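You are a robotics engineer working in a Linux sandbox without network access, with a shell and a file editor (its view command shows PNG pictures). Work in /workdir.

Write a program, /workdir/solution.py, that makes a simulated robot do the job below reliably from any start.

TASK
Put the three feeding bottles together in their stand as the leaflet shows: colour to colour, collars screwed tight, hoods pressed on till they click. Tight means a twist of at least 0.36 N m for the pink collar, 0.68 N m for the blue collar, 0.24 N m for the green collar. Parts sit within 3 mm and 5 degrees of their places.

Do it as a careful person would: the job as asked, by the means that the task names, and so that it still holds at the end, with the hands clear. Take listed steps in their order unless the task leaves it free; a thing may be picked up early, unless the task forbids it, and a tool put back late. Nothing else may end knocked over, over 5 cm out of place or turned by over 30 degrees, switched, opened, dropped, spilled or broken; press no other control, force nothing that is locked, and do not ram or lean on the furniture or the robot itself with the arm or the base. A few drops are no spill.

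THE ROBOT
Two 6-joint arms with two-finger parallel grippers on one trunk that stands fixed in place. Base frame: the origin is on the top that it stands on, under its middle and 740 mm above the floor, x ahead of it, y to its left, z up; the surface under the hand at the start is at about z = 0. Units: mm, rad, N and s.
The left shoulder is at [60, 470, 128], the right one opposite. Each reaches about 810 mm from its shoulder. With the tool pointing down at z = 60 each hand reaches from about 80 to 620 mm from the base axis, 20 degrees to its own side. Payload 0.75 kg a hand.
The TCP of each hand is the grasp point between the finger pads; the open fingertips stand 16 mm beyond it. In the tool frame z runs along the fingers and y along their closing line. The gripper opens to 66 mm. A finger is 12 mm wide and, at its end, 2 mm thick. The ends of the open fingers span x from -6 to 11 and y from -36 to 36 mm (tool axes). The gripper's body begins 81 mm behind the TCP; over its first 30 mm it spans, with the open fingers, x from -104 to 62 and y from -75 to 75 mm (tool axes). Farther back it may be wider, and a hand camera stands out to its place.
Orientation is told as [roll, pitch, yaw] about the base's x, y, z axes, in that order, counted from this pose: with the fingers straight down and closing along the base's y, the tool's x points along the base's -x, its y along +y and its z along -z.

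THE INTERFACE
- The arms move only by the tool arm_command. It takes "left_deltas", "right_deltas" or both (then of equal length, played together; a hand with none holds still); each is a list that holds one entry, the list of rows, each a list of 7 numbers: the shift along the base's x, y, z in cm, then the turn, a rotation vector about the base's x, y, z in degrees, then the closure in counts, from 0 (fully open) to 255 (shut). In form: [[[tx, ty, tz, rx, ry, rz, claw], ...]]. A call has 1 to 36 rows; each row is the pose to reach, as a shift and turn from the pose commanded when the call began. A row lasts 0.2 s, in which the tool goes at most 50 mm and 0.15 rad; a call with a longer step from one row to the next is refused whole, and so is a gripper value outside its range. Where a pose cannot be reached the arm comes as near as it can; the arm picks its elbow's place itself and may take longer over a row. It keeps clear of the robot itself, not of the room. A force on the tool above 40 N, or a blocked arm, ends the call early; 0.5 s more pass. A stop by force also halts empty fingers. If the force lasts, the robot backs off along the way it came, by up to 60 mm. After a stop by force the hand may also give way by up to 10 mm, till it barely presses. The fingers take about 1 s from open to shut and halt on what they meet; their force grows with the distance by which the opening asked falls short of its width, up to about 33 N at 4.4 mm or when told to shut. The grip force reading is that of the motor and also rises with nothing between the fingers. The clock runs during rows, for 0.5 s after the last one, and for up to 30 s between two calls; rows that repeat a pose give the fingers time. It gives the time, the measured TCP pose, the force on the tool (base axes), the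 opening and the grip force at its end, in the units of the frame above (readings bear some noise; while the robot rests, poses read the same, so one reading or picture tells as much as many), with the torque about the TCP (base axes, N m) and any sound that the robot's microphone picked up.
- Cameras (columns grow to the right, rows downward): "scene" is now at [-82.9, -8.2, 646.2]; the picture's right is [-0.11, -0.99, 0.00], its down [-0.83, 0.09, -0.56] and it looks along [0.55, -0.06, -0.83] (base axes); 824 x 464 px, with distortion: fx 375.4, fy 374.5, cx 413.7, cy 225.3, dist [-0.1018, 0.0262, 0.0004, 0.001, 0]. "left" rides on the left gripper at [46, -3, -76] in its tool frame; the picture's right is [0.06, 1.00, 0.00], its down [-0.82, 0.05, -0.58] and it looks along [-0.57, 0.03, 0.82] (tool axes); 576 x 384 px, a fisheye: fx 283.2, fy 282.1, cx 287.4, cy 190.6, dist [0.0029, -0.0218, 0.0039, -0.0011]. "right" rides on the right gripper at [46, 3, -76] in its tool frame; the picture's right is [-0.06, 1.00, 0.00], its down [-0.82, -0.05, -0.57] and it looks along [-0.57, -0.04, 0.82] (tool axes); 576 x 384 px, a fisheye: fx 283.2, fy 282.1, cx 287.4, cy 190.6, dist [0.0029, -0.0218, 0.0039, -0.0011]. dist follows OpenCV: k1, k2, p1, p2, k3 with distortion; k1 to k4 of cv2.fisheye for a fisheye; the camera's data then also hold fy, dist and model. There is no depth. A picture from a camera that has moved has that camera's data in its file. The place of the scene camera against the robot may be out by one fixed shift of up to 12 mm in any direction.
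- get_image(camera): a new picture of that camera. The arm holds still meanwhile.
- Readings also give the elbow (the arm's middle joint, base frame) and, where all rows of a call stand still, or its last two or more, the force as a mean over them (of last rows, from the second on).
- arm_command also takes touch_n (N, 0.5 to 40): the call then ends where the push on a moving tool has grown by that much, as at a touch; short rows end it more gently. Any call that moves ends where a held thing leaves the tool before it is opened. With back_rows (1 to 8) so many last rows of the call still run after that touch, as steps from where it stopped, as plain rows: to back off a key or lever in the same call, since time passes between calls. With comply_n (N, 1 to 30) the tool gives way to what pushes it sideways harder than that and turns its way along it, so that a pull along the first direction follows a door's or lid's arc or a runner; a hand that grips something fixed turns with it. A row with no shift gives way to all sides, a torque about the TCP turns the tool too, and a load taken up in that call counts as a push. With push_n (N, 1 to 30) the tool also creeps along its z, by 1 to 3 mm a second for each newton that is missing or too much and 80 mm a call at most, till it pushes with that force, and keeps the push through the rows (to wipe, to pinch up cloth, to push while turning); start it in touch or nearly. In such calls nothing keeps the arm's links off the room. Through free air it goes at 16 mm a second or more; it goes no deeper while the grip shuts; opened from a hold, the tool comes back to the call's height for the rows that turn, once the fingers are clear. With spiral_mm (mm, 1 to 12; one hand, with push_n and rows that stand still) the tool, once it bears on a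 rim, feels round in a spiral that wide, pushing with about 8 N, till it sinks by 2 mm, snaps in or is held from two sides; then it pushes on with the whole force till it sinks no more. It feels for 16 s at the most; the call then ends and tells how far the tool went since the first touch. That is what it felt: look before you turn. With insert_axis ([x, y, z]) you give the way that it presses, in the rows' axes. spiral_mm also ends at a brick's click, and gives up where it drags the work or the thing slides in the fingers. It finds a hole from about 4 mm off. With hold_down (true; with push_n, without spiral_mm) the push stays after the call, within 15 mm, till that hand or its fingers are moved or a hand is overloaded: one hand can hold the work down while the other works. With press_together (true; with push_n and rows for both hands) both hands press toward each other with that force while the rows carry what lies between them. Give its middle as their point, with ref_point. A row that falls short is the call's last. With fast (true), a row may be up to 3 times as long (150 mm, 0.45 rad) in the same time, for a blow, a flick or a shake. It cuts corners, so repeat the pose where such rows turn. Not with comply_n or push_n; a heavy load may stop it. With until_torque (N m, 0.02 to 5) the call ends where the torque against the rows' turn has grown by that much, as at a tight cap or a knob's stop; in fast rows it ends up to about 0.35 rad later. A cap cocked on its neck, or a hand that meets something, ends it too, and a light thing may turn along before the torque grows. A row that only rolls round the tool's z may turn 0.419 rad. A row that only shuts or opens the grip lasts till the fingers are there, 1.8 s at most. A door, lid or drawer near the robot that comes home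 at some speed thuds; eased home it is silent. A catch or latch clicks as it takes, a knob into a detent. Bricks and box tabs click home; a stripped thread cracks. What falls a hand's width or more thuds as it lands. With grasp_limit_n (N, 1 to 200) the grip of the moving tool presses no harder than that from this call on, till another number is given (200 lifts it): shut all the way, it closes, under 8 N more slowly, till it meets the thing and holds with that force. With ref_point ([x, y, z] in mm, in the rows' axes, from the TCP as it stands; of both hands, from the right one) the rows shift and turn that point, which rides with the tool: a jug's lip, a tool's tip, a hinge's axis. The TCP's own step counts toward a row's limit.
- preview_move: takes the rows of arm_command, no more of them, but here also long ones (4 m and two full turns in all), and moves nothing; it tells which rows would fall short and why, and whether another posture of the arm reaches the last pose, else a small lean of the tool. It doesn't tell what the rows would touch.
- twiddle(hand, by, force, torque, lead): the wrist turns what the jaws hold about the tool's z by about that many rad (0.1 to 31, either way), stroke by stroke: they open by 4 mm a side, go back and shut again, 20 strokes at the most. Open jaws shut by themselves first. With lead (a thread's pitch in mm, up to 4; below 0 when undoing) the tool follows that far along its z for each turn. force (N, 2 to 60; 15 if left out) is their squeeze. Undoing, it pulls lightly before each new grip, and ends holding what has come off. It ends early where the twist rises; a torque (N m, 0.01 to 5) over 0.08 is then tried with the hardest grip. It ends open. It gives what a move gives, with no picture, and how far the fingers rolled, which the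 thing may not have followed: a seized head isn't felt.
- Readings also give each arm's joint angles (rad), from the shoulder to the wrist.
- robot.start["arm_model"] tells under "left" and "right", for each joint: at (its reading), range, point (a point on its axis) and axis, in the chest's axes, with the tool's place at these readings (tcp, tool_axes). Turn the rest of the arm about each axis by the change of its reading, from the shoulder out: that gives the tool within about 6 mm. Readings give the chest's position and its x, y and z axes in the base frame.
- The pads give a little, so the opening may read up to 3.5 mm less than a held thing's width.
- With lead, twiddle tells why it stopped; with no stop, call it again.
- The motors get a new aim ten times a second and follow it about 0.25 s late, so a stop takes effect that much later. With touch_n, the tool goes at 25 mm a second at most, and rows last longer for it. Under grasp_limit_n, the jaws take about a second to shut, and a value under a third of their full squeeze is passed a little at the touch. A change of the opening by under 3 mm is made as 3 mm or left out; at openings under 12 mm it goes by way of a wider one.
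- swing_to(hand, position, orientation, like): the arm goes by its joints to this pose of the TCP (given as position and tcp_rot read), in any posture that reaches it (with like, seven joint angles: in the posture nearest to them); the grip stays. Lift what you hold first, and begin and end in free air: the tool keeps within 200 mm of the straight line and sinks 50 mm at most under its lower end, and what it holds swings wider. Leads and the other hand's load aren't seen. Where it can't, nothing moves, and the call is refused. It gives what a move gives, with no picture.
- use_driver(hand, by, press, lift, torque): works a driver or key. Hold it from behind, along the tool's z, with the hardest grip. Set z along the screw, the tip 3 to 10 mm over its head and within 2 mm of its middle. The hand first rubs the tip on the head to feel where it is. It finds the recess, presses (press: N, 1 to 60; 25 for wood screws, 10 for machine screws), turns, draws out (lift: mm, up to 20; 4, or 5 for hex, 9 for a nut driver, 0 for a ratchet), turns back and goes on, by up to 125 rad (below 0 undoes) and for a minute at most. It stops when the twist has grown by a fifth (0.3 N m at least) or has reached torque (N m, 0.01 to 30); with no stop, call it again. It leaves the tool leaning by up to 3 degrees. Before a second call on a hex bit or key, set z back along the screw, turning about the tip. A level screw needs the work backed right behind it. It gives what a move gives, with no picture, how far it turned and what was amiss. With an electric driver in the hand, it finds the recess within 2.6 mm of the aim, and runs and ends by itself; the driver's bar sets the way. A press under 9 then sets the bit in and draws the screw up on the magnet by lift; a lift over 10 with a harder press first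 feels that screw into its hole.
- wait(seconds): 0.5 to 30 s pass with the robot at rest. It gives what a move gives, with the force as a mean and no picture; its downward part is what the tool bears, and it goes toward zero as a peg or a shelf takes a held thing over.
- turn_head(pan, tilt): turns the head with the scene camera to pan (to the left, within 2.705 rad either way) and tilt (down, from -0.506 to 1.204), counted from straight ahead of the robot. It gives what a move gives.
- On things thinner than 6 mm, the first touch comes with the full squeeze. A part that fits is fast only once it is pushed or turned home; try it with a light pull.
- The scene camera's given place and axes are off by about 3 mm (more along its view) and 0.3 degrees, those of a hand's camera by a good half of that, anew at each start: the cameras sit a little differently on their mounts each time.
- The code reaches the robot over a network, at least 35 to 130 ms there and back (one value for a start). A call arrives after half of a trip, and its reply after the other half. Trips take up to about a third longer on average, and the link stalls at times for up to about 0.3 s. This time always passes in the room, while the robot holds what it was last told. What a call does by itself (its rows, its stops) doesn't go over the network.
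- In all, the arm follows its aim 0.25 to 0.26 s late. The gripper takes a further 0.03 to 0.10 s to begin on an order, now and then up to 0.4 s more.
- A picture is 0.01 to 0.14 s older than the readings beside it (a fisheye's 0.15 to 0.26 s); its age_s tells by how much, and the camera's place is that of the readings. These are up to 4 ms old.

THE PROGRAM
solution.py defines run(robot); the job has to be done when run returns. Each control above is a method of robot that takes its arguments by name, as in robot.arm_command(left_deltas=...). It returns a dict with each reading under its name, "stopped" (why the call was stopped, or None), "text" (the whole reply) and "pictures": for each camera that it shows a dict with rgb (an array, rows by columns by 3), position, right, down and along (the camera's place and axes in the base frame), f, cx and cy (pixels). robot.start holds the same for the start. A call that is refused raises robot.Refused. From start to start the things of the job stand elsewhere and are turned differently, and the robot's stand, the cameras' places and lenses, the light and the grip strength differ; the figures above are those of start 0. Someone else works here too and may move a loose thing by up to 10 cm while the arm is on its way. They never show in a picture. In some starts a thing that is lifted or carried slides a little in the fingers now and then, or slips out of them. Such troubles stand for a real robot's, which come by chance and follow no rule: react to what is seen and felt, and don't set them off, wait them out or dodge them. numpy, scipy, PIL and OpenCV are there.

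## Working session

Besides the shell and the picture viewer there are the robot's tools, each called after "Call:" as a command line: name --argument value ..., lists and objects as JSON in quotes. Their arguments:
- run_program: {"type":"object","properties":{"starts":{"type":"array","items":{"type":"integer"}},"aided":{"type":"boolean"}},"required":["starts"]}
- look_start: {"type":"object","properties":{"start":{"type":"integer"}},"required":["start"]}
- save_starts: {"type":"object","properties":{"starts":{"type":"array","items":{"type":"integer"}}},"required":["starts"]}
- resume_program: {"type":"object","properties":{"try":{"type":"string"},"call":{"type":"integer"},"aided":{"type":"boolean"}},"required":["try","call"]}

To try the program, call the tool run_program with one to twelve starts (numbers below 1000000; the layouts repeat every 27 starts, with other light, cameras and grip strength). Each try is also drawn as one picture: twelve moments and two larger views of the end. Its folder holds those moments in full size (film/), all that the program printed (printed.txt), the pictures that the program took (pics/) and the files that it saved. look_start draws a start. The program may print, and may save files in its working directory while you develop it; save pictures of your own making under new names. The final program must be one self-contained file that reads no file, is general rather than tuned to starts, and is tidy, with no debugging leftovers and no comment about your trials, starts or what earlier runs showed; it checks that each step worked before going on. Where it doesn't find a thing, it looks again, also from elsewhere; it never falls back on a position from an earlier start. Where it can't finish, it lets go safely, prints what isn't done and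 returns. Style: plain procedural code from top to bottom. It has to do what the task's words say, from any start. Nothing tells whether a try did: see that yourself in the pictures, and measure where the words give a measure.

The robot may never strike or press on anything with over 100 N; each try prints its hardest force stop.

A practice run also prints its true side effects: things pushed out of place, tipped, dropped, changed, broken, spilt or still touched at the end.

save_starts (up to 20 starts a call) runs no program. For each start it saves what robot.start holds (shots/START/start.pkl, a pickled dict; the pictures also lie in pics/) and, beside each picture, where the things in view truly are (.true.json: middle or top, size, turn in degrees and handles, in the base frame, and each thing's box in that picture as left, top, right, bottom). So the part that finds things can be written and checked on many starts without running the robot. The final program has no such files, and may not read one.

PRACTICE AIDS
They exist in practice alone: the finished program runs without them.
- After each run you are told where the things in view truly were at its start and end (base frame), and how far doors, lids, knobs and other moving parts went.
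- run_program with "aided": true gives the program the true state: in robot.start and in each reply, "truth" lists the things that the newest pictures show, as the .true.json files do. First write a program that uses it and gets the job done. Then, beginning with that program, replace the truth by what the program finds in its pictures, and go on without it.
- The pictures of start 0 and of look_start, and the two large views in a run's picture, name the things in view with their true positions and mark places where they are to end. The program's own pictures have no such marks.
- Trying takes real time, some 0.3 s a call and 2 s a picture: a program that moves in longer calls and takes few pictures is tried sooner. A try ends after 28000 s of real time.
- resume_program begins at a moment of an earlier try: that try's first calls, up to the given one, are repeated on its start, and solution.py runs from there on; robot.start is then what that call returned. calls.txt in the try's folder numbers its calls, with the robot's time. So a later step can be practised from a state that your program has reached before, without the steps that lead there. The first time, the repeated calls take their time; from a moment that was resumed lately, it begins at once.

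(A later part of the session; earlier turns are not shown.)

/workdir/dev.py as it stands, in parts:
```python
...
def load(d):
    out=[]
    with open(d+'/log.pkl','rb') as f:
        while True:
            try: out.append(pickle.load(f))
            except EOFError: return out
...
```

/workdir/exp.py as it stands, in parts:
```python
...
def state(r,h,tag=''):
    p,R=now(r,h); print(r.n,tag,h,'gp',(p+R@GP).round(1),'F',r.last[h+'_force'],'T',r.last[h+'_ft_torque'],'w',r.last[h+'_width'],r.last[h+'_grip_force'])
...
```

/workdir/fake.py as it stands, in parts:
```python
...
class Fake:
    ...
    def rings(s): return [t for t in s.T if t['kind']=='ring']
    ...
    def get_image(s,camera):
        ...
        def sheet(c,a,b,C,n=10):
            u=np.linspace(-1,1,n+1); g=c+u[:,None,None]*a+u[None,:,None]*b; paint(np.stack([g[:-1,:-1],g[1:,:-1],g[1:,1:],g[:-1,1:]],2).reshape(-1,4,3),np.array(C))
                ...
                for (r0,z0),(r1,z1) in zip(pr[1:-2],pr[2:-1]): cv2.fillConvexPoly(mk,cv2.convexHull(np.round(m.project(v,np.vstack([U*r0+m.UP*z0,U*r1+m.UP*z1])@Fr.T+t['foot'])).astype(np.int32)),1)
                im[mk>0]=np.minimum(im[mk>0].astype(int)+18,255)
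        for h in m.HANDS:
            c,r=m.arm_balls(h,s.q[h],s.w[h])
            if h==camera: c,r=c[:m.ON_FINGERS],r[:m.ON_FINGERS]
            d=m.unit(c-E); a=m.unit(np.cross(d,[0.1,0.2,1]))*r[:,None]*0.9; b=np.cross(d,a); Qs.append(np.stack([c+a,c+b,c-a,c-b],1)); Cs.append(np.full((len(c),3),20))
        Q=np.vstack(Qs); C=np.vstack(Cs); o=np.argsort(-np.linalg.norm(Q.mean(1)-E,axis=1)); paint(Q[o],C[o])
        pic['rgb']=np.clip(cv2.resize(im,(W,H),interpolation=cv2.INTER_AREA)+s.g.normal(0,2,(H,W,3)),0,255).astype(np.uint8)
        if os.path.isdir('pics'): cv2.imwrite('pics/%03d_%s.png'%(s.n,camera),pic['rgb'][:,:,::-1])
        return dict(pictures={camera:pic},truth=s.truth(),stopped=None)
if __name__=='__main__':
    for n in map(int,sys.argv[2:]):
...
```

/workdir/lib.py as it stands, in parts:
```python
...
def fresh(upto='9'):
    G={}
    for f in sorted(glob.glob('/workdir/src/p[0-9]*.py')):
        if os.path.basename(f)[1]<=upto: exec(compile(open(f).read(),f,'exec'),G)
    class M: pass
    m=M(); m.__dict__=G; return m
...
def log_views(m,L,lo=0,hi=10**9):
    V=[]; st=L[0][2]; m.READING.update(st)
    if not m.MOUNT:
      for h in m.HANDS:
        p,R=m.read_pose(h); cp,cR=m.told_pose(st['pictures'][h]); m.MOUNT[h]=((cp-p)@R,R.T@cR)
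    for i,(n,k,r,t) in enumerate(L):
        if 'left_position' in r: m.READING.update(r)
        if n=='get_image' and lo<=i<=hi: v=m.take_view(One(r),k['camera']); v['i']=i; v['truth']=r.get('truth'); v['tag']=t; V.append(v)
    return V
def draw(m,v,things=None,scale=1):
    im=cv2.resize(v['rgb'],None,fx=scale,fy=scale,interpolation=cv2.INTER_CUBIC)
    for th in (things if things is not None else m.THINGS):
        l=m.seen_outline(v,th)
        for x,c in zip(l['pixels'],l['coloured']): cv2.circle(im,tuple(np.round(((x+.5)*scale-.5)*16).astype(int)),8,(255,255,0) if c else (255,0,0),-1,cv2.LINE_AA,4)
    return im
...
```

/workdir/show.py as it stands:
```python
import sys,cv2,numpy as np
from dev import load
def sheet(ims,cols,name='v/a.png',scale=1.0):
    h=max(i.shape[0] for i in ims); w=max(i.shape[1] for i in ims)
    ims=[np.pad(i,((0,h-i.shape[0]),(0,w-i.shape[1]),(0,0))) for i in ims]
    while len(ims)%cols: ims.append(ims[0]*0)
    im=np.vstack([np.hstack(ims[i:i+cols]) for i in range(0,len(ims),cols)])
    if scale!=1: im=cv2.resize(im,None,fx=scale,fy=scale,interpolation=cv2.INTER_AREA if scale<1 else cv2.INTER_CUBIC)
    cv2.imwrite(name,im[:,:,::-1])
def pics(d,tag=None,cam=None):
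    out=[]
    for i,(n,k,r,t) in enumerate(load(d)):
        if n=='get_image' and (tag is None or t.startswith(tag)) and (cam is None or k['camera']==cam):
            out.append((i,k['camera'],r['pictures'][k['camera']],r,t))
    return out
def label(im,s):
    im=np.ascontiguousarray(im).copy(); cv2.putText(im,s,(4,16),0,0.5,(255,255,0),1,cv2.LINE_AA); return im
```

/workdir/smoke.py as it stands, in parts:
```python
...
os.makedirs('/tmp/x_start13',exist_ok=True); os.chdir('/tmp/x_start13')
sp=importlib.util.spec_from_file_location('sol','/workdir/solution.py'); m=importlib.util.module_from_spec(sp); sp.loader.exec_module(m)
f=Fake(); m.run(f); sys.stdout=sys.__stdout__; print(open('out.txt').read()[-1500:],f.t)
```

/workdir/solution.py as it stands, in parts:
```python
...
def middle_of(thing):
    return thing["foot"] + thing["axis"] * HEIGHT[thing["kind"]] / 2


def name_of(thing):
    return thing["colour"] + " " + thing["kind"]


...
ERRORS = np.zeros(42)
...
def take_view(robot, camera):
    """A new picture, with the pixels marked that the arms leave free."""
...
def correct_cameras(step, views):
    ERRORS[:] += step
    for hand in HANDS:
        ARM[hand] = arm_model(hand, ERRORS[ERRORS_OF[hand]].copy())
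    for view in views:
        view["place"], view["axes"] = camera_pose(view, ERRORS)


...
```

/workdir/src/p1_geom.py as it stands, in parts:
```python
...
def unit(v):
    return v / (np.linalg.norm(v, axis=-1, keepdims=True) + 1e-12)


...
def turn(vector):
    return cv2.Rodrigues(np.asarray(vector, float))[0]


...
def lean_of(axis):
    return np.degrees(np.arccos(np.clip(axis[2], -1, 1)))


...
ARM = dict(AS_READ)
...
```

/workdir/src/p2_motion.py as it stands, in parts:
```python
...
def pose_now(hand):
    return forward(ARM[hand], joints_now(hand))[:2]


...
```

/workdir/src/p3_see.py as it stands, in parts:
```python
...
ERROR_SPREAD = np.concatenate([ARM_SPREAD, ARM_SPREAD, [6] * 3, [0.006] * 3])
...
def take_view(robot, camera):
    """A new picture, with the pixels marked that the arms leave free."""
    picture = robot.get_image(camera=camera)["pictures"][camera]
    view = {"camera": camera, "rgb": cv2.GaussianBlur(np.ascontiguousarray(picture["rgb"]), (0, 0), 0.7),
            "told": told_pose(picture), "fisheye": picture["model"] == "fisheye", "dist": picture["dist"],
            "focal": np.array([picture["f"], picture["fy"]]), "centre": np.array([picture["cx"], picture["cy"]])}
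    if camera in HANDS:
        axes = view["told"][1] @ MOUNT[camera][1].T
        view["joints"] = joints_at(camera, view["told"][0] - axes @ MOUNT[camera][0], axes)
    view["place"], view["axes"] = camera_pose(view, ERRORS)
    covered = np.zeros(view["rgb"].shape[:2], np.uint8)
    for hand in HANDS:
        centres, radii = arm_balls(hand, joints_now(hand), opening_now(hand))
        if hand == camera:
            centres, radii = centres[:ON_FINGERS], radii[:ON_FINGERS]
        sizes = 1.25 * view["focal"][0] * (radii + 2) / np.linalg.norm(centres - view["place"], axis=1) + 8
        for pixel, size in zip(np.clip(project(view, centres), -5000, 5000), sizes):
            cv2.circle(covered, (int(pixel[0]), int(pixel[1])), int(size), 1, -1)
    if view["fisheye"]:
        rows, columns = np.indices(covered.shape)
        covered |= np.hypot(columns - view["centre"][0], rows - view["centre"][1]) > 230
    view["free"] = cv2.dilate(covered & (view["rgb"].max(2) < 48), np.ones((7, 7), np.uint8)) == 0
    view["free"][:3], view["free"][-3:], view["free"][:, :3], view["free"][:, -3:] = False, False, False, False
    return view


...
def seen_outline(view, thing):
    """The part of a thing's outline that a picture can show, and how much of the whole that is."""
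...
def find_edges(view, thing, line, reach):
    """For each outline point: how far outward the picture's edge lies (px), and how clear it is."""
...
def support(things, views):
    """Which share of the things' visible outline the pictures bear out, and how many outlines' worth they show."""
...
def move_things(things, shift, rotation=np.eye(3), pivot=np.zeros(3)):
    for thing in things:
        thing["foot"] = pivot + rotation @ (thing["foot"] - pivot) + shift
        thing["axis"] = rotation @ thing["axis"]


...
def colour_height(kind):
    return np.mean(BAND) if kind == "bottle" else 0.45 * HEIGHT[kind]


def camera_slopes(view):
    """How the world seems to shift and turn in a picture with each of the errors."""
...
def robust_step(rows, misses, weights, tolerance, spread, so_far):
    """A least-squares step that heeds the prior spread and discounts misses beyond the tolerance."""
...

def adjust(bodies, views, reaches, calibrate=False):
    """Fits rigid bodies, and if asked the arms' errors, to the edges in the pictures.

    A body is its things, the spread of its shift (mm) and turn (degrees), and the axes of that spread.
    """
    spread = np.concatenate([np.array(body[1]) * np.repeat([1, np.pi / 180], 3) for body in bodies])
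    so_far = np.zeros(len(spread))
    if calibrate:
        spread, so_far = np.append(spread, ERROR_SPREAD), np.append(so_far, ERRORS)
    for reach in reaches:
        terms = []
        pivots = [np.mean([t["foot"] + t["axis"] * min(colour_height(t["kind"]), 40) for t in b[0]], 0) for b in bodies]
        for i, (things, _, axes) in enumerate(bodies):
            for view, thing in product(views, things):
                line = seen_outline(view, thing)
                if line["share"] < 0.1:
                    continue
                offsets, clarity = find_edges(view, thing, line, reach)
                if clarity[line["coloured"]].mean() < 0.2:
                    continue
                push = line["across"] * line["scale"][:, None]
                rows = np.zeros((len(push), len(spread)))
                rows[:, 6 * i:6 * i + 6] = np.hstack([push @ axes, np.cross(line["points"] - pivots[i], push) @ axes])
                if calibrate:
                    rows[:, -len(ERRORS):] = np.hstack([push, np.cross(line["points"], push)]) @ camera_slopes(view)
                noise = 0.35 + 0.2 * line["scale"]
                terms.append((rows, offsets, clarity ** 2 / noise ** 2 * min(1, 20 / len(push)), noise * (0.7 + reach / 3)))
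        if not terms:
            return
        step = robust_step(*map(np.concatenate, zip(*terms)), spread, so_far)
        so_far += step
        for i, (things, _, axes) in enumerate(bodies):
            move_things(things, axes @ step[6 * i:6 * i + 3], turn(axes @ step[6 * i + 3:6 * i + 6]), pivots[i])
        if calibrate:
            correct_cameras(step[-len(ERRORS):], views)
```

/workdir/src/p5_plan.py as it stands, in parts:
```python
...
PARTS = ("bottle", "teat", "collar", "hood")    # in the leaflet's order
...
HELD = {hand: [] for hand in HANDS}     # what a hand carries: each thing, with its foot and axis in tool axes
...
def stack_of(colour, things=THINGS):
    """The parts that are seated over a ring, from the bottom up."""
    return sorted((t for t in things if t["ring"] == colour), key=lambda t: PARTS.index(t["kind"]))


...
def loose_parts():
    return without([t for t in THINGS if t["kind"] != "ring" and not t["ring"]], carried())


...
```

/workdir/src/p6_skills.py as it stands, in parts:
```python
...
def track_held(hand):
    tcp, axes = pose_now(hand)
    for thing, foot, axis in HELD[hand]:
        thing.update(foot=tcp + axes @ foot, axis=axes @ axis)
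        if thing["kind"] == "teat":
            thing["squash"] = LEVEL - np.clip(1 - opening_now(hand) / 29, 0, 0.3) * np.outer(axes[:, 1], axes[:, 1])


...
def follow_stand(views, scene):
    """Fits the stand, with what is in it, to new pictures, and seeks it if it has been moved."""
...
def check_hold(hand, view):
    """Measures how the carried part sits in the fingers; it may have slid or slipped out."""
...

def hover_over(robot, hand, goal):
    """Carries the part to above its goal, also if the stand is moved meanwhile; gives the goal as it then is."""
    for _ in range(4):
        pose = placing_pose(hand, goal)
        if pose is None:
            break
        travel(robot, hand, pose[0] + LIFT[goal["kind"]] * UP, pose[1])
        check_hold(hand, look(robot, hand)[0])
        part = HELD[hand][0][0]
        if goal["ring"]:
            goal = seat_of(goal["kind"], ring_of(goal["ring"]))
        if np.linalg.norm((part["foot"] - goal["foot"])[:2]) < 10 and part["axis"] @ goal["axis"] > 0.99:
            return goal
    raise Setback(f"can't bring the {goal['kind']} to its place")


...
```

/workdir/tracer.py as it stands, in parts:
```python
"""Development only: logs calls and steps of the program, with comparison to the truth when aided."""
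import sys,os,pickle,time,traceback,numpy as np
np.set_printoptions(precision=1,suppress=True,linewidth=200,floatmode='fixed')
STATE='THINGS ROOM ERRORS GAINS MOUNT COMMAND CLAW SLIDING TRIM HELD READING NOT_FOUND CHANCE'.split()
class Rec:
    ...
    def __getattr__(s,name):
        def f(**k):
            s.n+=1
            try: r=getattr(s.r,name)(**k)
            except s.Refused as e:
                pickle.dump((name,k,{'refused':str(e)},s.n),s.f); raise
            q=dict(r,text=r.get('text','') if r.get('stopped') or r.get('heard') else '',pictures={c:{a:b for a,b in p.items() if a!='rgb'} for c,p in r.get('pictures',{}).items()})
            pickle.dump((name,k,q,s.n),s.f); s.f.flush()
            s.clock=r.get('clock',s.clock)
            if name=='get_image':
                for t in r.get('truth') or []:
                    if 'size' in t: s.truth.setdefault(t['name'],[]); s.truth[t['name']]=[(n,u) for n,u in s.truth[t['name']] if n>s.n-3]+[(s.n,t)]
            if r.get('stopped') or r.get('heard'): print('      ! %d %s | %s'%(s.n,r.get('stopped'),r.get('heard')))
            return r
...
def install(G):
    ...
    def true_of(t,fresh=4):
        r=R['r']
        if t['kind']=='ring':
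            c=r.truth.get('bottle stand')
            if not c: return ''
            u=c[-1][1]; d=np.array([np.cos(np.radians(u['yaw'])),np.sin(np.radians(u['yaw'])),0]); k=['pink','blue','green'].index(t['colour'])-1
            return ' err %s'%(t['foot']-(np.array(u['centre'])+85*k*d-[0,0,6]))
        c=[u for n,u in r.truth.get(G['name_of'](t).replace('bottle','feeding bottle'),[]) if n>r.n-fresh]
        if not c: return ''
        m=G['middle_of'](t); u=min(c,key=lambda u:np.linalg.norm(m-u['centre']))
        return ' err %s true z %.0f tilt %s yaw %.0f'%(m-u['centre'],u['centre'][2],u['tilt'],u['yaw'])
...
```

```bash
cd /workdir; cat > replay.py <<'E'
"""Development only: replays a logged try and saves the state at every look as a case."""
import sys,os,pickle,copy,glob,io,contextlib,numpy as np,cv2
from dev import load
from lib import fresh
import tracer
def with_rgb(d,r,n):
    for c,p in r.get('pictures',{}).items():
        f=f'{d}/pics/{n:03d}_{c}.png'
        if 'rgb' not in p: p['rgb']=cv2.imread(f)[:,:,::-1]
    return r
class Done(BaseException): pass
class Replay:
    class Refused(Exception): pass
    def __init__(s,d): s.d=d; s.L=load(d); s.start=s.L[0][2]; s.n=0
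    def __getattr__(s,name):
        def f(**k):
            s.n+=1
            if s.n>=len(s.L): raise Done
            n,a,r,_=s.L[s.n]; assert n==name,(s.n,n,name)
            if 'refused' in r: raise s.Refused(r['refused'])
            return with_rgb(s.d,copy.deepcopy(r),s.n)
        return f
def dump(d):
    G={}; exec(compile(open(d+'/solution.py').read().split('\nimport sys\n')[0],'sol','exec'),G); r=Replay(d); cases=[]; take=G['take_view']
    def tv(robot,camera):
        if r.n>30 and r.L[r.n][0]!='get_image':
            G['READING'].pop('pictures',None); f=sys._getframe(1); names=[]
            while f and len(names)<6: names.append(f.f_code.co_name); f=f.f_back
            cases.append(dict(n=r.n+1,hand=camera,by=[x for x in names if x[0]!='<'],state=pickle.dumps({k:G[k] for k in tracer.STATE})))
        return take(robot,camera)
    G['take_view']=tv
    try:
        with contextlib.redirect_stdout(io.StringIO()): G['run'](r)
    except (Done,r.Refused): pass
    except AssertionError as e: print('diverged',e)
    pickle.dump(cases,open(d+'/cases.pkl','wb')); print(d,len(cases),r.n,len(r.L),flush=True)
LOGS={}; M=[]
def cases(d): return pickle.load(open(d+'/cases.pkl','rb'))
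def set_state(m,state):
    G=m.__dict__
    for k,v in state.items():
        if k=='ERRORS': m.ERRORS[:]=0; m.correct_cameras(v,[])
        elif isinstance(v,list): G[k][:]=v
        elif isinstance(v,dict): G[k].update(v)
        else: G[k]=v
def open_case(m,d,c):
    """sets the state, gives the views and the truth"""
    if d not in LOGS: LOGS.clear(); LOGS[d]=load(d)
    L=LOGS[d]; set_state(m,pickle.loads(c['state'])); V=[]; T=[]; n=c['n']
    while n<len(L) and L[n][0]=='get_image':
        r=with_rgb(d,copy.deepcopy(L[n][2]),n)
        class One:
            def get_image(s,camera): return r
        v=m.take_view(One(),L[n][1]['camera']); v['i']=n; V.append(v); T+=[t for t in r.get('truth') or [] if 'size' in t]; n+=1
    return V,T
def case_at(m,d,n): 
    c=[c for c in cases(d) if c['n']<=n][-1]; return open_case(m,d,c)
def true_of(m,t,T):
    c=[u for u in T if u['name']==m.name_of(t).replace('bottle','feeding bottle')]
    return min(c,key=lambda u:np.linalg.norm(m.middle_of(t)-u['centre'])) if c else None
if __name__=='__main__':
    for d in sys.argv[1:]: dump(d)
E
export OMP_NUM_THREADS=1 OPENBLAS_NUM_THREADS=1; time (ls -d runs/020_start* | xargs -P2 -n1 python3 replay.py)
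```

```text
[ WARN:0@0.390] global loadsave.cpp:275 findDecoder imread_('runs/020_start0/pics/005_scene.png'): can't open/read file: check file path/integrity
Traceback (most recent call last):
  File "/workdir/replay.py", line 62, in <module>
    for d in sys.argv[1:]: dump(d)
                           ~~~~^^^
  File "/workdir/replay.py", line 33, in dump
    with contextlib.redirect_stdout(io.StringIO()): G['run'](r)
                                                    ~~~~~~~~^^^
  File "sol", line 1910, in run
  File "sol", line 1321, in survey
  File "/workdir/replay.py", line 30, in tv
    return take(robot,camera)
  File "sol", line 516, in take_view
  File "/workdir/replay.py", line 21, in f
    return with_rgb(s.d,copy.deepcopy(r),s.n)
  File "/workdir/replay.py", line 9, in with_rgb
    if 'rgb' not in p: p['rgb']=cv2.imread(f)[:,:,::-1]
                                ~~~~~~~~~~~~~^^^^^^^^^^
TypeError: 'NoneType' object is not subscriptable
[ WARN:0@0.418] global loadsave.cpp:275 findDecoder imread_('runs/020_start1/pics/005_scene.png'): can't open/read file: check file path/integrity
Traceback (most recent call last):
  File "/workdir/replay.py", line 62, in <module>
    for d in sys.argv[1:]: dump(d)
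                           ~~~~^^^
  File "/workdir/replay.py", line 33, in dump
    with contextlib.redirect_stdout(io.StringIO()): G['run'](r)
                                                    ~~~~~~~~^^^
  File "sol", line 1910, in run
  File "sol", line 1321, in survey
  File "/workdir/replay.py", line 30, in tv
    return take(robot,camera)
  File "sol", line 516, in take_view
  File "/workdir/replay.py", line 21, in f
    return with_rgb(s.d,copy.deepcopy(r),s.n)
  File "/workdir/replay.py", line 9, in with_rgb
    if 'rgb' not in p: p['rgb']=cv2.imread(f)[:,:,::-1]
                                ~~~~~~~~~~~~~^^^^^^^^^^
TypeError: 'NoneType' object is not subscriptable
[ WARN:0@0.268] global loadsave.cpp:275 findDecoder imread_('runs/020_start2/pics/005_scene.png'): can't open/read file: check file path/integrity
Traceback (most recent call last):
  File "/workdir/replay.py", line 62, in <module>
    for d in sys.argv[1:]: dump(d)
                           ~~~~^^^
  File "/workdir/replay.py", line 33, in dump
    with contextlib.redirect_stdout(io.StringIO()): G['run'](r)
                                                    ~~~~~~~~^^^
  File "sol", line 1910, in run
  File "sol", line 1321, in survey
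  File "/workdir/replay.py", line 30, in tv
    return take(robot,camera)
  File "sol", line 516, in take_view
  File "/workdir/replay.py", line 21, in f
    return with_rgb(s.d,copy.deepcopy(r),s.n)
  File "/workdir/replay.py", line 9, in with_rgb
    if 'rgb' not in p: p['rgb']=cv2.imread(f)[:,:,::-1]
                                ~~~~~~~~~~~~~^^^^^^^^^^
TypeError: 'NoneType' object is not subscriptable
[ WARN:0@0.285] global loadsave.cpp:275 findDecoder imread_('runs/020_start3/pics/005_scene.png'): can't open/read file: check file path/integrity
Traceback (most recent call last):
  File "/workdir/replay.py", line 62, in <module>
    for d in sys.argv[1:]: dump(d)
                           ~~~~^^^
  File "/workdir/replay.py", line 33, in dump
    with contextlib.redirect_stdout(io.StringIO()): G['run'](r)
                                                    ~~~~~~~~^^^
  File "sol", line 1910, in run
  File "sol", line 1321, in survey
  File "/workdir/replay.py", line 30, in tv
    return take(robot,camera)
  File "sol", line 516, in take_view
  File "/workdir/replay.py", line 21, in f
    return with_rgb(s.d,copy.deepcopy(r),s.n)
  File "/workdir/replay.py", line 9, in with_rgb
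    if 'rgb' not in p: p['rgb']=cv2.imread(f)[:,:,::-1]
                                ~~~~~~~~~~~~~^^^^^^^^^^
TypeError: 'NoneType' object is not subscriptable
[ WARN:0@0.272] global loadsave.cpp:275 findDecoder imread_('runs/020_start4/pics/005_scene.png'): can't open/read file: check file path/integrity
Traceback (most recent call last):
  File "/workdir/replay.py", line 62, in <module>
    for d in sys.argv[1:]: dump(d)
                           ~~~~^^^
  File "/workdir/replay.py", line 33, in dump
    with contextlib.redirect_stdout(io.StringIO()): G['run'](r)
                                                    ~~~~~~~~^^^
  File "sol", line 1910, in run
  File "sol", line 1321, in survey
  File "/workdir/replay.py", line 30, in tv
    return take(robot,camera)
  File "sol", line 516, in take_view
  File "/workdir/replay.py", line 21, in f
    return with_rgb(s.d,copy.deepcopy(r),s.n)
  File "/workdir/replay.py", line 9, in with_rgb
    if 'rgb' not in p: p['rgb']=cv2.imread(f)[:,:,::-1]
                                ~~~~~~~~~~~~~^^^^^^^^^^
TypeError: 'NoneType' object is not subscriptable
[ WARN:0@0.281] global loadsave.cpp:275 findDecoder imread_('runs/020_start5/pics/005_scene.png'): can't open/read file: check file path/integrity
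Traceback (most recent call last):
  File "/workdir/replay.py", line 62, in <module>
    for d in sys.argv[1:]: dump(d)
                           ~~~~^^^
  File "/workdir/replay.py", line 33, in dump
    with contextlib.redirect_stdout(io.StringIO()): G['run'](r)
                                                    ~~~~~~~~^^^
  File "sol", line 1910, in run
  File "sol", line 1321, in survey
  File "/workdir/replay.py", line 30, in tv
    return take(robot,camera)
  File "sol", line 516, in take_view
  File "/workdir/replay.py", line 21, in f
    return with_rgb(s.d,copy.deepcopy(r),s.n)
  File "/workdir/replay.py", line 9, in with_rgb
    if 'rgb' not in p: p['rgb']=cv2.imread(f)[:,:,::-1]
                                ~~~~~~~~~~~~~^^^^^^^^^^
TypeError: 'NoneType' object is not subscriptable
[ WARN:0@0.257] global loadsave.cpp:275 findDecoder imread_('runs/020_start6/pics/005_scene.png'): can't open/read file: check file path/integrity
Traceback (most recent call last):
  File "/workdir/replay.py", line 62, in <module>
    for d in sys.argv[1:]: dump(d)
                           ~~~~^^^
  File "/workdir/replay.py", line 33, in dump
    with contextlib.redirect_stdout(io.StringIO()): G['run'](r)
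                                                    ~~~~~~~~^^^
  File "sol", line 1910, in run
  File "sol", line 1321, in survey
  File "/workdir/replay.py", line 30, in tv
    return take(robot,camera)
  File "sol", line 516, in take_view
  File "/workdir/replay.py", line 21, in f
    return with_rgb(s.d,copy.deepcopy(r),s.n)
  File "/workdir/replay.py", line 9, in with_rgb
    if 'rgb' not in p: p['rgb']=cv2.imread(f)[:,:,::-1]
                                ~~~~~~~~~~~~~^^^^^^^^^^
TypeError: 'NoneType' object is not subscriptable
[ WARN:0@0.275] global loadsave.cpp:275 findDecoder imread_('runs/020_start7/pics/005_scene.png'): can't open/read file: check file path/integrity
Traceback (most recent call last):
  File "/workdir/replay.py", line 62, in <module>
    for d in sys.argv[1:]: dump(d)
                           ~~~~^^^
  File "/workdir/replay.py", line 33, in dump
    with contextlib.redirect_stdout(io.StringIO()): G['run'](r)
                                                    ~~~~~~~~^^^
  File "sol", line 1910, in run
  File "sol", line 1321, in survey
  File "/workdir/replay.py", line 30, in tv
    return take(robot,camera)
  File "sol", line 516, in take_view
  File "/workdir/replay.py", line 21, in f
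    return with_rgb(s.d,copy.deepcopy(r),s.n)
  File "/workdir/replay.py", line 9, in with_rgb
    if 'rgb' not in p: p['rgb']=cv2.imread(f)[:,:,::-1]
                                ~~~~~~~~~~~~~^^^^^^^^^^
TypeError: 'NoneType' object is not subscriptable
[ WARN:0@0.278] global loadsave.cpp:275 findDecoder imread_('runs/020_start8/pics/005_scene.png'): can't open/read file: check file path/integrity
Traceback (most recent call last):
  File "/workdir/replay.py", line 62, in <module>
    for d in sys.argv[1:]: dump(d)
                           ~~~~^^^
  File "/workdir/replay.py", line 33, in dump
    with contextlib.redirect_stdout(io.StringIO()): G['run'](r)
                                                    ~~~~~~~~^^^
  File "sol", line 1910, in run
  File "sol", line 1321, in survey
  File "/workdir/replay.py", line 30, in tv
    return take(robot,camera)
  File "sol", line 516, in take_view
  File "/workdir/replay.py", line 21, in f
    return with_rgb(s.d,copy.deepcopy(r),s.n)
  File "/workdir/replay.py", line 9, in with_rgb
    if 'rgb' not in p: p['rgb']=cv2.imread(f)[:,:,::-1]
                                ~~~~~~~~~~~~~^^^^^^^^^^
TypeError: 'NoneType' object is not subscriptable
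[ WARN:0@0.270] global loadsave.cpp:275 findDecoder imread_('runs/020_start9/pics/005_scene.png'): can't open/read file: check file path/integrity
Traceback (most recent call last):
  File "/workdir/replay.py", line 62, in <module>
    for d in sys.argv[1:]: dump(d)
                           ~~~~^^^
  File "/workdir/replay.py", line 33, in dump
    with contextlib.redirect_stdout(io.StringIO()): G['run'](r)
                                                    ~~~~~~~~^^^
  File "sol", line 1910, in run
  File "sol", line 1321, in survey
  File "/workdir/replay.py", line 30, in tv
    return take(robot,camera)
  File "sol", line 516, in take_view
  File "/workdir/replay.py", line 21, in f
    return with_rgb(s.d,copy.deepcopy(r),s.n)
  File "/workdir/replay.py", line 9, in with_rgb
    if 'rgb' not in p: p['rgb']=cv2.imread(f)[:,:,::-1]
                                ~~~~~~~~~~~~~^^^^^^^^^^
TypeError: 'NoneType' object is not subscriptable

real	0m3.071s
user	0m4.843s
sys	0m0.530s
```

```bash
cd /workdir; sed -i "s/{n:03d}_{c}.png/{n+1:03d}_{c}.png/" replay.py; sed -i "s/%(s.n,camera),pic/%(s.n+1,camera),pic/" fake.py; export OMP_NUM_THREADS=1 OPENBLAS_NUM_THREADS=1; time (ls -d runs/020_start* | xargs -P2 -n1 python3 replay.py 2>&1 | tail -12)
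```

```text
                                                    ~~~~~~~~^^^
  File "sol", line 1910, in run
  File "sol", line 1321, in survey
  File "/workdir/replay.py", line 30, in tv
    return take(robot,camera)
  File "sol", line 516, in take_view
  File "/workdir/replay.py", line 21, in f
    return with_rgb(s.d,copy.deepcopy(r),s.n)
  File "/workdir/replay.py", line 9, in with_rgb
    if 'rgb' not in p: p['rgb']=cv2.imread(f)[:,:,::-1]
                                ~~~~~~~~~~~~~^^^^^^^^^^
TypeError: 'NoneType' object is not subscriptable
real	0m3.748s
user	0m6.318s
sys	0m0.713s
```

```bash
cd /workdir; ls runs/020_start0/pics | grep png | head -12 | tr '\n' ' '; ls runs/020_start0/pics | grep -c png; ls runs/020_start0/pics | tail -3; grep -c get_image runs/020_start0/calls.txt;  grep get_image runs/020_start0/calls.txt | head -9 | tr '\n' ' '
```

```text
000_left.png 000_right.png 000_scene.png 006_scene.png 007_left.png 008_right.png 010_scene.png 011_left.png 012_right.png 014_left.png 015_right.png 018_left.png 140
308_left.png
309_right.json
309_right.png
137
5 5.9 s get_image 6 6.0 s get_image 7 6.1 s get_image 9 8.9 s get_image 10 9.0 s get_image 11 9.1 s get_image 13 12.2 s get_image 14 12.4 s get_image 16 14.9 s get_image 
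```

```bash
cd /workdir; python3 - <<'E'
s=open('replay.py').read()
s=s.replace("""        f=f'{d}/pics/{n+1:03d}_{c}.png'
        if 'rgb' not in p: p['rgb']=cv2.imread(f)[:,:,::-1]
""","""        if 'rgb' not in p: p['rgb']=cv2.imread(pic_files(d)[n])[:,:,::-1]
""").replace("def with_rgb","""import functools
@functools.lru_cache(None)
def pic_files(d):
    fs=sorted((f for f in glob.glob(d+'/pics/*.png') if '/000_' not in f),key=lambda f:int(os.path.basename(f).split('_')[0]))
    ns=[(i,e[1]['camera']) for i,e in enumerate(load(d)) if e[0]=='get_image']
    assert all(c in os.path.basename(f) for (i,c),f in zip(ns,fs))
    return {i:f for (i,c),f in zip(ns,fs)}
def with_rgb""")
open('replay.py','w').write(s)
E
export OMP_NUM_THREADS=1 OPENBLAS_NUM_THREADS=1; time (ls -d runs/020_start* | xargs -P2 -n1 python3 replay.py 2>&1 | tail -12)
```

```text
runs/020_start0 45 287 288
runs/020_start1 70 534 535
runs/020_start3 143 975 976
runs/020_start2 111 575 576
runs/020_start4 80 509 510
runs/020_start5 86 677 678
runs/020_start6 47 381 382
runs/020_start7 49 294 295
runs/020_start8 76 512 513
runs/020_start9 114 790 791
real	4m34.879s
user	8m21.255s
sys	0m4.907s
```

```bash
cd /workdir; cat > t20.py <<'E'
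from replay import *; from lib import *
m=fresh(); ims=[]
for s,n in eval(sys.argv[1]):
    d=f'runs/020_start{s}'; V,T=case_at(m,d,n); v=V[0]
    for h in m.HANDS: m.track_held(h)
    ims.append(label(draw(m,v,scale=1.5)[60:560,130:730],f's{s} #{v["i"]}'))
sheet(ims,3,'v/a.png',0.9)
E
python3 t20.py "[(0,139),(4,190),(6,155),(5,169),(1,151),(8,281)]"
```

```text
(no output)
```

View /workdir/v/a.png

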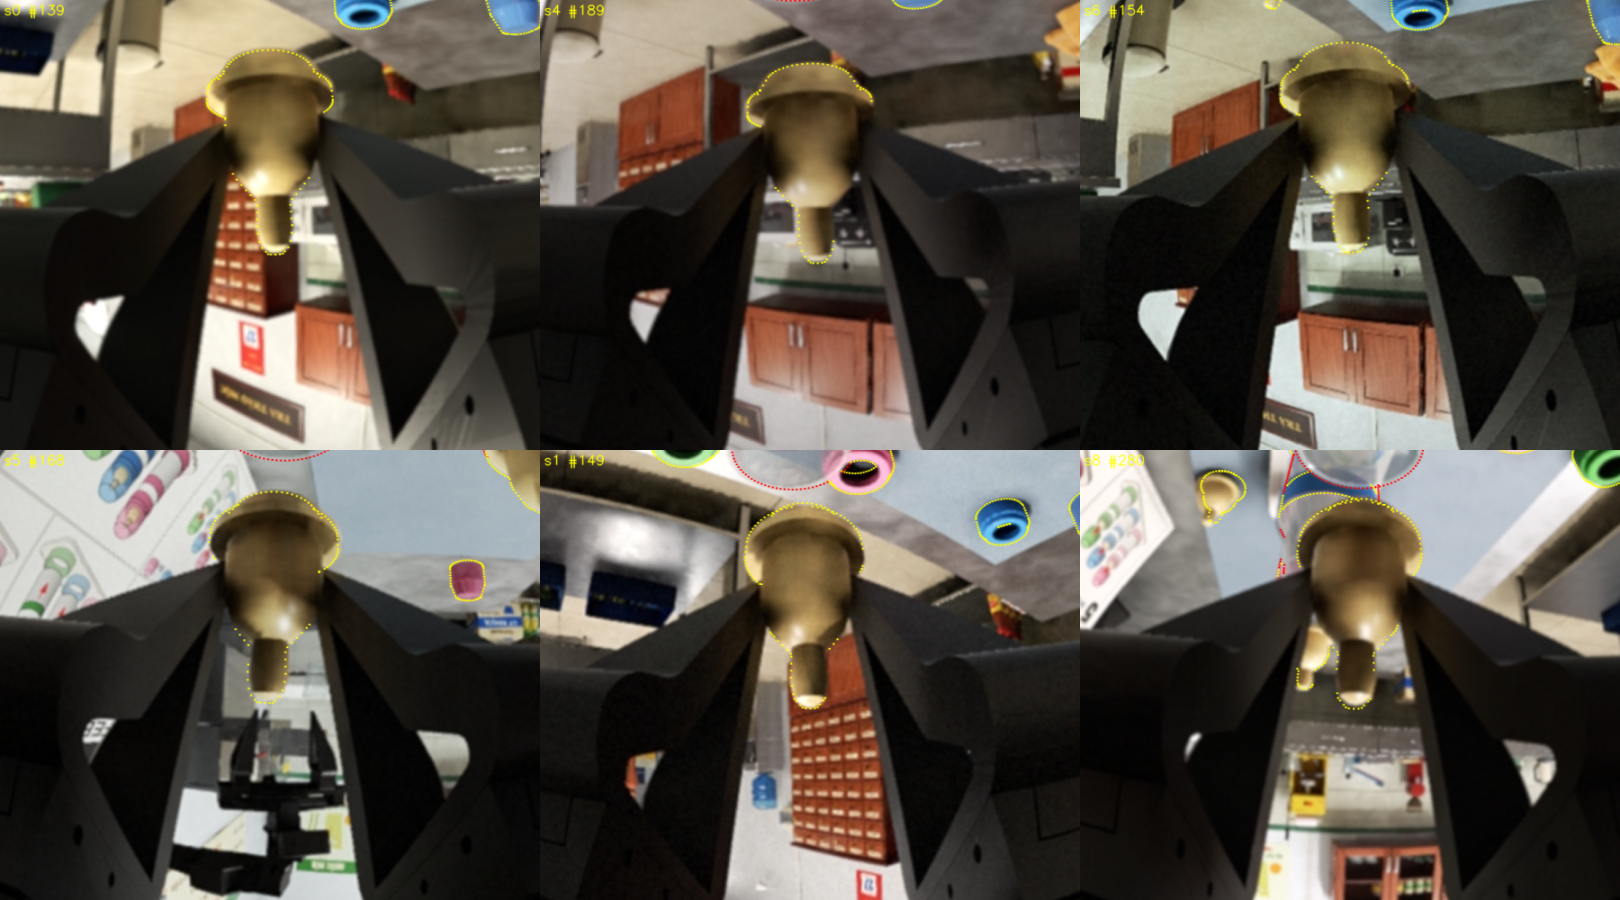

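```bash
cd /workdir; python3 - <<'E'
s=open('src/p3_see.py').read()
a=s.index('def adjust(')
s=s[:a]+'''def adjust(bodies, views, reaches, calibrate=False):
    """Fits rigid bodies to the edges in the pictures, and with them the arms' errors or else the cameras' play.

    A body is its things, the spread of its shift (mm) and turn (degrees), and the axes of that spread.
    """
    first = 6 * len(bodies)
    spread = np.concatenate([np.array(body[1]) * np.repeat([1, np.pi / 180], 3) for body in bodies]
                            + [ERROR_SPREAD if calibrate else np.repeat([view["play"] for view in views], 3)])
    so_far = np.append(np.zeros(first), ERRORS if calibrate else [view["shift"] for view in views])
    for reach in reaches:
        terms = []
        pivots = [np.mean([t["foot"] + t["axis"] * min(colour_height(t["kind"]), 40) for t in b[0]], 0) for b in bodies]
        for i, (things, _, axes) in enumerate(bodies):
            for (k, view), thing in product(enumerate(views), things):
                line = seen_outline(view, thing)
                if line["share"] < 0.1:
                    continue
                offsets, clarity = find_edges(view, thing, line, reach)
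                if clarity[line["coloured"]].mean() < 0.2:
                    continue
                push = line["across"] * line["scale"][:, None]
                rows = np.zeros((len(push), len(spread)))
                rows[:, 6 * i:6 * i + 6] = np.hstack([push @ axes, np.cross(line["points"] - pivots[i], push) @ axes])
                if calibrate:
                    rows[:, first:] = np.hstack([push, np.cross(line["points"], push)]) @ camera_slopes(view)
                else:
                    rows[:, first + 3 * k:first + 3 * k + 3] = -push
                noise = 0.35 + 0.2 * line["scale"]
                terms.append((rows, offsets, clarity ** 2 / noise ** 2 * min(1, 20 / len(push)), noise * (0.7 + reach / 3)))
        if not terms:
            return
        step = robust_step(*map(np.concatenate, zip(*terms)), spread, so_far)
        so_far += step
        for i, (things, _, axes) in enumerate(bodies):
            move_things(things, axes @ step[6 * i:6 * i + 3], turn(axes @ step[6 * i + 3:6 * i + 6]), pivots[i])
        if calibrate:
            correct_cameras(step[first:], views)
        else:
            for view, shift in zip(views, step[first:].reshape(-1, 3)):
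                view.update(place=view["place"] + shift, shift=view["shift"] + shift)
'''
s=s.replace('''"centre": np.array([picture["cx"], picture["cy"]])}''','''"centre": np.array([picture["cx"], picture["cy"]]),
            "play": 0.01, "shift": np.zeros(3)}''')
open('src/p3_see.py','w').write(s)
E
cat > t21.py <<'E'
from replay import *; from lib import *
np.set_printoptions(precision=1,suppress=True,floatmode='fixed')
m=fresh(); R={}
def rel(part,top,T):
    a,b=true_of(m,part,T),true_of(m,top,T)
    return None if not(a and b) else (m.middle_of(part)-m.middle_of(top))-(np.array(a['centre'])-b['centre'])
for s in range(10):
    d=f'runs/020_start{s}'
    for c in cases(d):
        if 'hover_over' not in c['by'] or 'recover' in c['by']: continue
        V,T=open_case(m,d,c); h=c['hand']; part=m.HELD[h][0][0]; m.track_held(h); k=m.PARTS.index(part['kind'])
        ring=min(m.rings(),key=lambda r:np.linalg.norm((r['foot']-part['foot'])[:2])); st=m.stack_of(ring['colour'])
        if np.linalg.norm((ring['foot']-part['foot'])[:2])>15 or len(st)!=k or k==0: continue
        try: m.follow_stand(V,V[1]); m.check_hold(h,V[0])
        except m.Setback: continue
        e0=rel(part,st[-1],T)
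        if e0 is None or true_of(m,part,T)['tilt']>10: continue
        for v in V[1:]: v['play']=2.5
        axes=m.pose_now(h)[1]
        m.adjust([([part],[2,0.7,2,0.7,2,0.7],axes),(st,[3,3,2,0.7,0.7,0.01],m.LEVEL)],V,(4,3,2))
        e1=rel(part,st[-1],T); R.setdefault(part['kind'],[]).append((e0,e1))
        if len(sys.argv)>1 and part['kind']==sys.argv[1]: print(s,c['n'],h,'t%.0f'%m.lean_of(-axes[:,2]),e0,e1,' '.join('%.2f/%.1f'%m.support([t],[v]) for t in (part,st[-1]) for v in V))
for k,v in R.items():
    v=np.array(v); print(k,len(v),'old',v[:,0].mean(0),v[:,0].std(0),np.sort(np.linalg.norm(v[:,0,:2],axis=1))[-4:],'new',v[:,1].mean(0),v[:,1].std(0),np.sort(np.linalg.norm(v[:,1,:2],axis=1))[-4:])
E
python3 t21.py teat 2>&1 | tail -42
```

```text
0 139 right t53 [-0.9 -2.4 -0.1] [ 0.5 -1.2 -0.4] 0.75/0.8 0.00/0.0 1.00/0.2 0.00/0.0 0.76/0.4 0.91/0.6
0 199 right t60 [-2.5 -2.0 -0.3] [-0.7  0.5 -0.5] 0.43/0.8 0.00/0.0 0.85/0.1 0.00/0.0 0.73/0.4 0.92/0.6
1 149 right t37 [ 0.7 -2.3  0.9] [-0.1 -1.7  0.6] 0.74/0.7 0.00/0.0 0.00/0.0 0.00/0.0 0.80/0.4 0.96/0.5
1 170 right t23 [0.5 0.4 1.1] [-0.3 -0.4  1.3] 1.00/0.5 1.00/0.3 0.00/0.0 0.00/0.5 0.75/0.4 0.95/0.5
2 102 right t22 [ 0.8 -0.1  2.5] [-0.0  0.3  2.6] 0.99/0.7 1.00/0.2 0.00/0.0 0.00/0.5 0.75/0.4 0.90/0.5
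2 133 right t31 [-0.0 -0.1  2.1] [0.4 0.2 2.3] 0.85/0.7 1.00/0.1 0.14/0.1 0.00/0.0 0.62/0.3 0.93/0.5
3 127 right t29 [ 0.4 -0.4  0.5] [-0.5 -0.2  0.4] 0.76/0.7 0.00/0.0 0.00/0.0 0.00/0.0 0.73/0.4 0.95/0.5
3 158 left t47 [-1.1  2.4  2.9] [-2.2  0.6  1.0] 0.77/0.9 0.00/0.0 0.40/0.3 0.00/0.0 0.81/0.4 0.93/0.6
3 181 left t40 [-0.6  2.0  2.1] [ 0.1 -0.3  0.3] 0.88/0.7 0.00/0.0 0.73/0.5 0.00/0.0 0.63/0.3 0.94/0.5
4 189 right t54 [-3.5 -1.8  2.1] [-2.0  0.5  1.1] 0.77/0.6 0.00/0.0 0.74/0.2 0.00/0.0 0.75/0.3 0.88/0.5
4 288 right t46 [-1.3 -1.5  2.6] [-1.0  0.3  1.5] 0.92/0.7 0.00/0.0 0.61/0.4 0.00/0.0 0.73/0.4 0.81/0.6
4 362 right t46 [-2.9 -3.1  3.1] [-0.3 -0.5  1.6] 0.93/0.7 0.00/0.0 0.84/0.4 0.00/0.0 0.66/0.3 0.82/0.6
4 419 right t46 [-2.3 -2.0  2.5] [-0.5  0.1  1.4] 0.91/0.8 0.00/0.0 0.75/0.4 0.00/0.0 0.67/0.3 0.82/0.6
4 465 right t45 [-2.2 -3.7  2.4] [ 0.5 -2.0  1.0] 0.77/0.7 0.00/0.0 0.67/0.4 0.00/0.0 0.69/0.3 0.77/0.6
5 126 right t32 [ 0.4 -1.4  1.7] [-0.2 -0.5  1.4] 0.81/0.7 0.00/0.0 0.00/0.0 0.00/0.0 0.73/0.4 0.90/0.4
5 146 right t23 [-1.0  0.0  2.5] [-0.7 -0.3  2.8] 1.00/0.6 0.94/0.2 0.00/0.0 0.00/0.5 0.72/0.4 0.96/0.5
5 168 left t45 [0.2 1.2 1.1] [ 0.7 -1.4  0.6] 0.97/0.7 1.00/0.2 0.60/0.6 0.00/0.0 0.57/0.3 0.96/0.3
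6 154 right t53 [-0.2 -3.2  1.5] [ 0.6 -2.1  0.8] 0.76/0.7 0.00/0.0 0.70/0.2 0.00/0.0 0.77/0.4 0.96/0.3
6 197 left t61 [-0.9  1.9  0.8] [-0.5  0.7  0.9] 0.95/0.8 0.81/0.2 0.00/0.0 0.00/0.0 0.78/0.4 1.00/0.5
7 145 right t53 [-2.5 -3.2  2.7] [ 0.1 -1.1  0.8] 0.89/0.8 0.00/0.0 0.96/0.3 0.00/0.0 0.74/0.4 0.92/0.5
7 201 right t52 [-4.8  6.9  5.7] [-5.0  4.1  8.5] 0.87/0.8 0.00/0.0 0.71/0.3 0.00/0.0 0.00/0.3 0.73/0.5
7 273 left t44 [-12.2 -15.0   7.8] [-12.1 -15.0   7.8] 0.93/0.7 0.00/0.0 0.00/0.0 0.00/0.0 0.00/0.4 0.08/0.3
8 177 right t24 [-1.1 -2.3  1.7] [-0.9 -0.4  1.9] 0.93/0.7 1.00/0.2 0.00/0.0 0.00/0.5 0.79/0.4 0.95/0.2
8 280 left t37 [-0.4  3.0  1.9] [-2.3 -0.4  1.9] 0.88/0.7 0.67/0.2 0.00/0.2 0.00/0.0 0.78/0.4 1.03/0.3
8 349 left t32 [-0.2  3.2  2.2] [-1.6 -1.0  2.4] 0.93/0.7 0.85/0.2 0.00/0.2 0.00/0.0 0.78/0.4 0.98/0.3
8 464 right t37 [-2.1 -1.1  1.5] [-1.6 -0.9  1.6] 0.74/0.7 0.00/0.0 0.88/0.3 0.00/0.0 0.67/0.4 0.87/0.5
9 146 right t21 [ 0.9 -0.7  1.8] [ 0.4 -0.3 -0.1] 0.96/0.8 0.95/0.2 0.48/0.3 0.04/0.5 0.69/0.4 0.82/0.5
9 165 right t23 [-1.8  1.2  2.8] [-2.0  1.0  2.8] 0.92/0.8 0.96/0.2 0.00/0.0 0.00/0.4 0.73/0.3 0.91/0.5
9 188 left t52 [-1.7  3.0  3.4] [-1.7  3.2  3.3] 0.78/0.9 0.00/0.0 0.00/0.2 0.00/0.0 0.82/0.3 1.03/0.5
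teat 29 old [-1.5 -0.7  2.2] [2.4 3.6 1.5] [ 4.3  4.3  8.4 19.3] new [-1.1 -0.6  1.8] [2.4 3.0 2.0] [ 2.3  3.6  6.5 19.3]
collar 17 old [-0.1  0.4  1.2] [0.6 1.5 0.9] [2.3 2.4 2.4 2.6] new [ 0.1 -0.3  0.1] [0.4 0.5 0.5] [0.8 1.0 1.0 1.3]
hood 25 old [0.0 0.2 0.6] [0.7 1.4 0.9] [2.0 2.1 2.9 3.2] new [ 0.0 -0.4  0.1] [0.7 0.7 0.6] [1.4 1.5 1.7 2.2]
```

```bash
cd /workdir; cat > t22.py <<'E'
from replay import *; from lib import *
m=fresh(); rows=[]
for s in range(10):
    d=f'runs/020_start{s}'; C=cases(d); first=pickle.loads(C[0]['state'])['THINGS']
    for c in C:
        if c['hand']=='scene' or 'recover' in c['by']: continue
        V,T=open_case(m,d,c); h=c['hand']; v=V[0]
        if not m.HELD[h]:
            still=[t for t in m.loose_parts() if any(np.linalg.norm(t['foot']-f['foot'])<2.5 for f in first) and np.linalg.norm(m.middle_of(t)-v['place'])<330]
            still=[t for t in still if m.support([t],[v])[1]>0.4]
            if not still: continue
            for t in still: t['foot']=min(first,key=lambda f:np.linalg.norm(t['foot']-f['foot']))['foot']
            v['play']=5; m.adjust([(still,[0.01]*6,m.LEVEL)],[v],(5,3,2))
            if m.support(still,[v])[0]<0.7: continue
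            tcp,axes=m.pose_now(h); r=(tcp-m.ARM[h]['shoulder'])*[1,1,0]; u=m.unit(r)
            rows.append([s,h=='left',np.linalg.norm(r),m.lean_of(-axes[:,2]),v['shift']@u,v['shift']@np.cross(m.UP,u),v['shift'][2],*v['joints']])
R=np.array(rows); np.save('/tmp/shift.npy',R); np.set_printoptions(precision=2,suppress=True)
for lo,hi in((0,350),(350,420),(420,480),(480,540),(540,700)):
    for a,b in((0,28),(28,42),(42,95)):
        k=(R[:,2]>lo)&(R[:,2]<=hi)&(R[:,3]>a)&(R[:,3]<=b)
        if k.sum()>1: print(lo,hi,'tilt',a,b,k.sum(),R[k,4:7].mean(0),R[k,4:7].std(0))
E
python3 t22.py 2>&1 | tail -20
```

```text
0 350 tilt 0 28 17 [-0.77 -0.02  1.38] [0.73 0.33 1.39]
0 350 tilt 28 42 3 [-0.26 -0.54 -0.21] [0.29 0.55 0.98]
0 350 tilt 42 95 3 [-0.85  0.35 -0.21] [0.23 0.61 0.30]
350 420 tilt 0 28 7 [-0.82  0.48  0.45] [1.41 1.75 2.20]
350 420 tilt 28 42 4 [-0.67 -0.35 -0.62] [0.53 0.55 0.53]
350 420 tilt 42 95 9 [-0.61  0.62 -0.17] [0.57 0.89 0.94]
420 480 tilt 0 28 45 [-0.15  0.47  0.52] [0.67 0.79 1.51]
420 480 tilt 28 42 14 [-0.36  0.24 -0.04] [1.01 1.55 0.81]
420 480 tilt 42 95 11 [-0.13  2.87  0.24] [0.74 3.06 0.98]
480 540 tilt 0 28 24 [0.24 0.29 0.36] [0.36 1.00 0.86]
480 540 tilt 28 42 8 [ 0.17  0.36 -0.36] [0.67 1.16 0.79]
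480 540 tilt 42 95 15 [ 0.28  0.58 -0.22] [1.02 1.55 1.03]
540 700 tilt 0 28 23 [ 0.45  0.17 -0.29] [0.92 0.50 1.15]
540 700 tilt 28 42 30 [ 0.37 -0.14 -0.00] [0.91 0.83 1.11]
540 700 tilt 42 95 28 [ 0.49 -0.17 -0.46] [0.80 0.71 0.63]
```

```bash
cd /workdir; cat > t23.py <<'E'
from replay import *; from lib import *
m=fresh(); R={}
for s in range(10):
    d=f'runs/020_start{s}'; C=cases(d); first=pickle.loads(C[0]['state'])['THINGS']
    for c in C:
        if c['hand']=='scene' or 'recover' in c['by']: continue
        V,T=open_case(m,d,c); h=c['hand']; v=V[0]
        if len(m.HELD[h])==1:
            m.track_held(h); part=m.HELD[h][0][0]
            try: m.check_hold(h,v)
            except m.Setback: continue
            u=true_of(m,part,T)
            if not u or m.support([part],[v])[0]<0.7: continue
            ez=m.middle_of(part)[2]-u['centre'][2]; ray=m.unit(m.middle_of(part)-v['place'])
            still=[t for t in m.loose_parts() if any(np.linalg.norm(t['foot']-f['foot'])<2.5 for f in first) and np.linalg.norm(m.middle_of(t)-v['place'])<400]
            still=[t for t in still if m.support([t],[v])[1]>0.3]; sz=np.nan
            if len(still)>1:
                for t in still: t['foot']=min(first,key=lambda f:np.linalg.norm(t['foot']-f['foot']))['foot']
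                v['play']=5; m.adjust([(still,[0.01]*6,m.LEVEL)],[v],(5,3,2)); sz=v['shift'][2]
            R.setdefault((part['kind'],'pick' if c['by'][0]=='pick_up' else 'hover',ray[2]<-0.45),[]).append((ez,sz))
np.set_printoptions(precision=2,suppress=True)
for k,v in sorted(R.items()): v=np.array(v); print(k,len(v),'z err %.2f +- %.2f'%(v[:,0].mean(),v[:,0].std()),'cam shift z %.2f +- %.2f n %d'%(np.nanmean(v[:,1]),np.nanstd(v[:,1]),np.isfinite(v[:,1]).sum()))
E
python3 t23.py 2>/dev/null | tail -20
```

```text
('bottle', 'hover', np.False_) 8 z err 1.79 +- 0.54 cam shift z -1.18 +- 0.83 n 5
('bottle', 'hover', np.True_) 27 z err 1.39 +- 0.87 cam shift z -0.08 +- 0.67 n 19
('bottle', 'pick', np.False_) 4 z err 1.16 +- 0.52 cam shift z -0.88 +- 0.32 n 2
('bottle', 'pick', np.True_) 27 z err 0.89 +- 0.70 cam shift z -0.32 +- 0.63 n 9
('collar', 'hover', np.False_) 34 z err 1.42 +- 0.75 cam shift z -1.02 +- 0.53 n 5
('collar', 'hover', np.True_) 5 z err 0.97 +- 0.51 cam shift z 0.89 +- 0.05 n 2
('collar', 'pick', np.False_) 16 z err 0.80 +- 0.59 cam shift z -0.64 +- 0.61 n 4
('collar', 'pick', np.True_) 3 z err 0.45 +- 0.37 cam shift z nan +- nan n 0
('hood', 'hover', np.False_) 65 z err 1.24 +- 0.91 cam shift z nan +- nan n 0
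('hood', 'hover', np.True_) 10 z err 1.39 +- 0.71 cam shift z -0.87 +- 0.00 n 1
('hood', 'pick', np.False_) 20 z err 0.16 +- 1.11 cam shift z nan +- nan n 0
('hood', 'pick', np.True_) 5 z err 0.77 +- 0.50 cam shift z -0.48 +- 0.00 n 1
('teat', 'hover', np.False_) 34 z err 1.20 +- 0.80 cam shift z -0.08 +- 0.57 n 22
('teat', 'hover', np.True_) 15 z err 0.88 +- 0.78 cam shift z -0.06 +- 0.83 n 13
('teat', 'pick', np.False_) 17 z err 1.01 +- 0.75 cam shift z -0.65 +- 0.05 n 2
('teat', 'pick', np.True_) 12 z err 1.14 +- 0.40 cam shift z -1.12 +- 0.01 n 2
```

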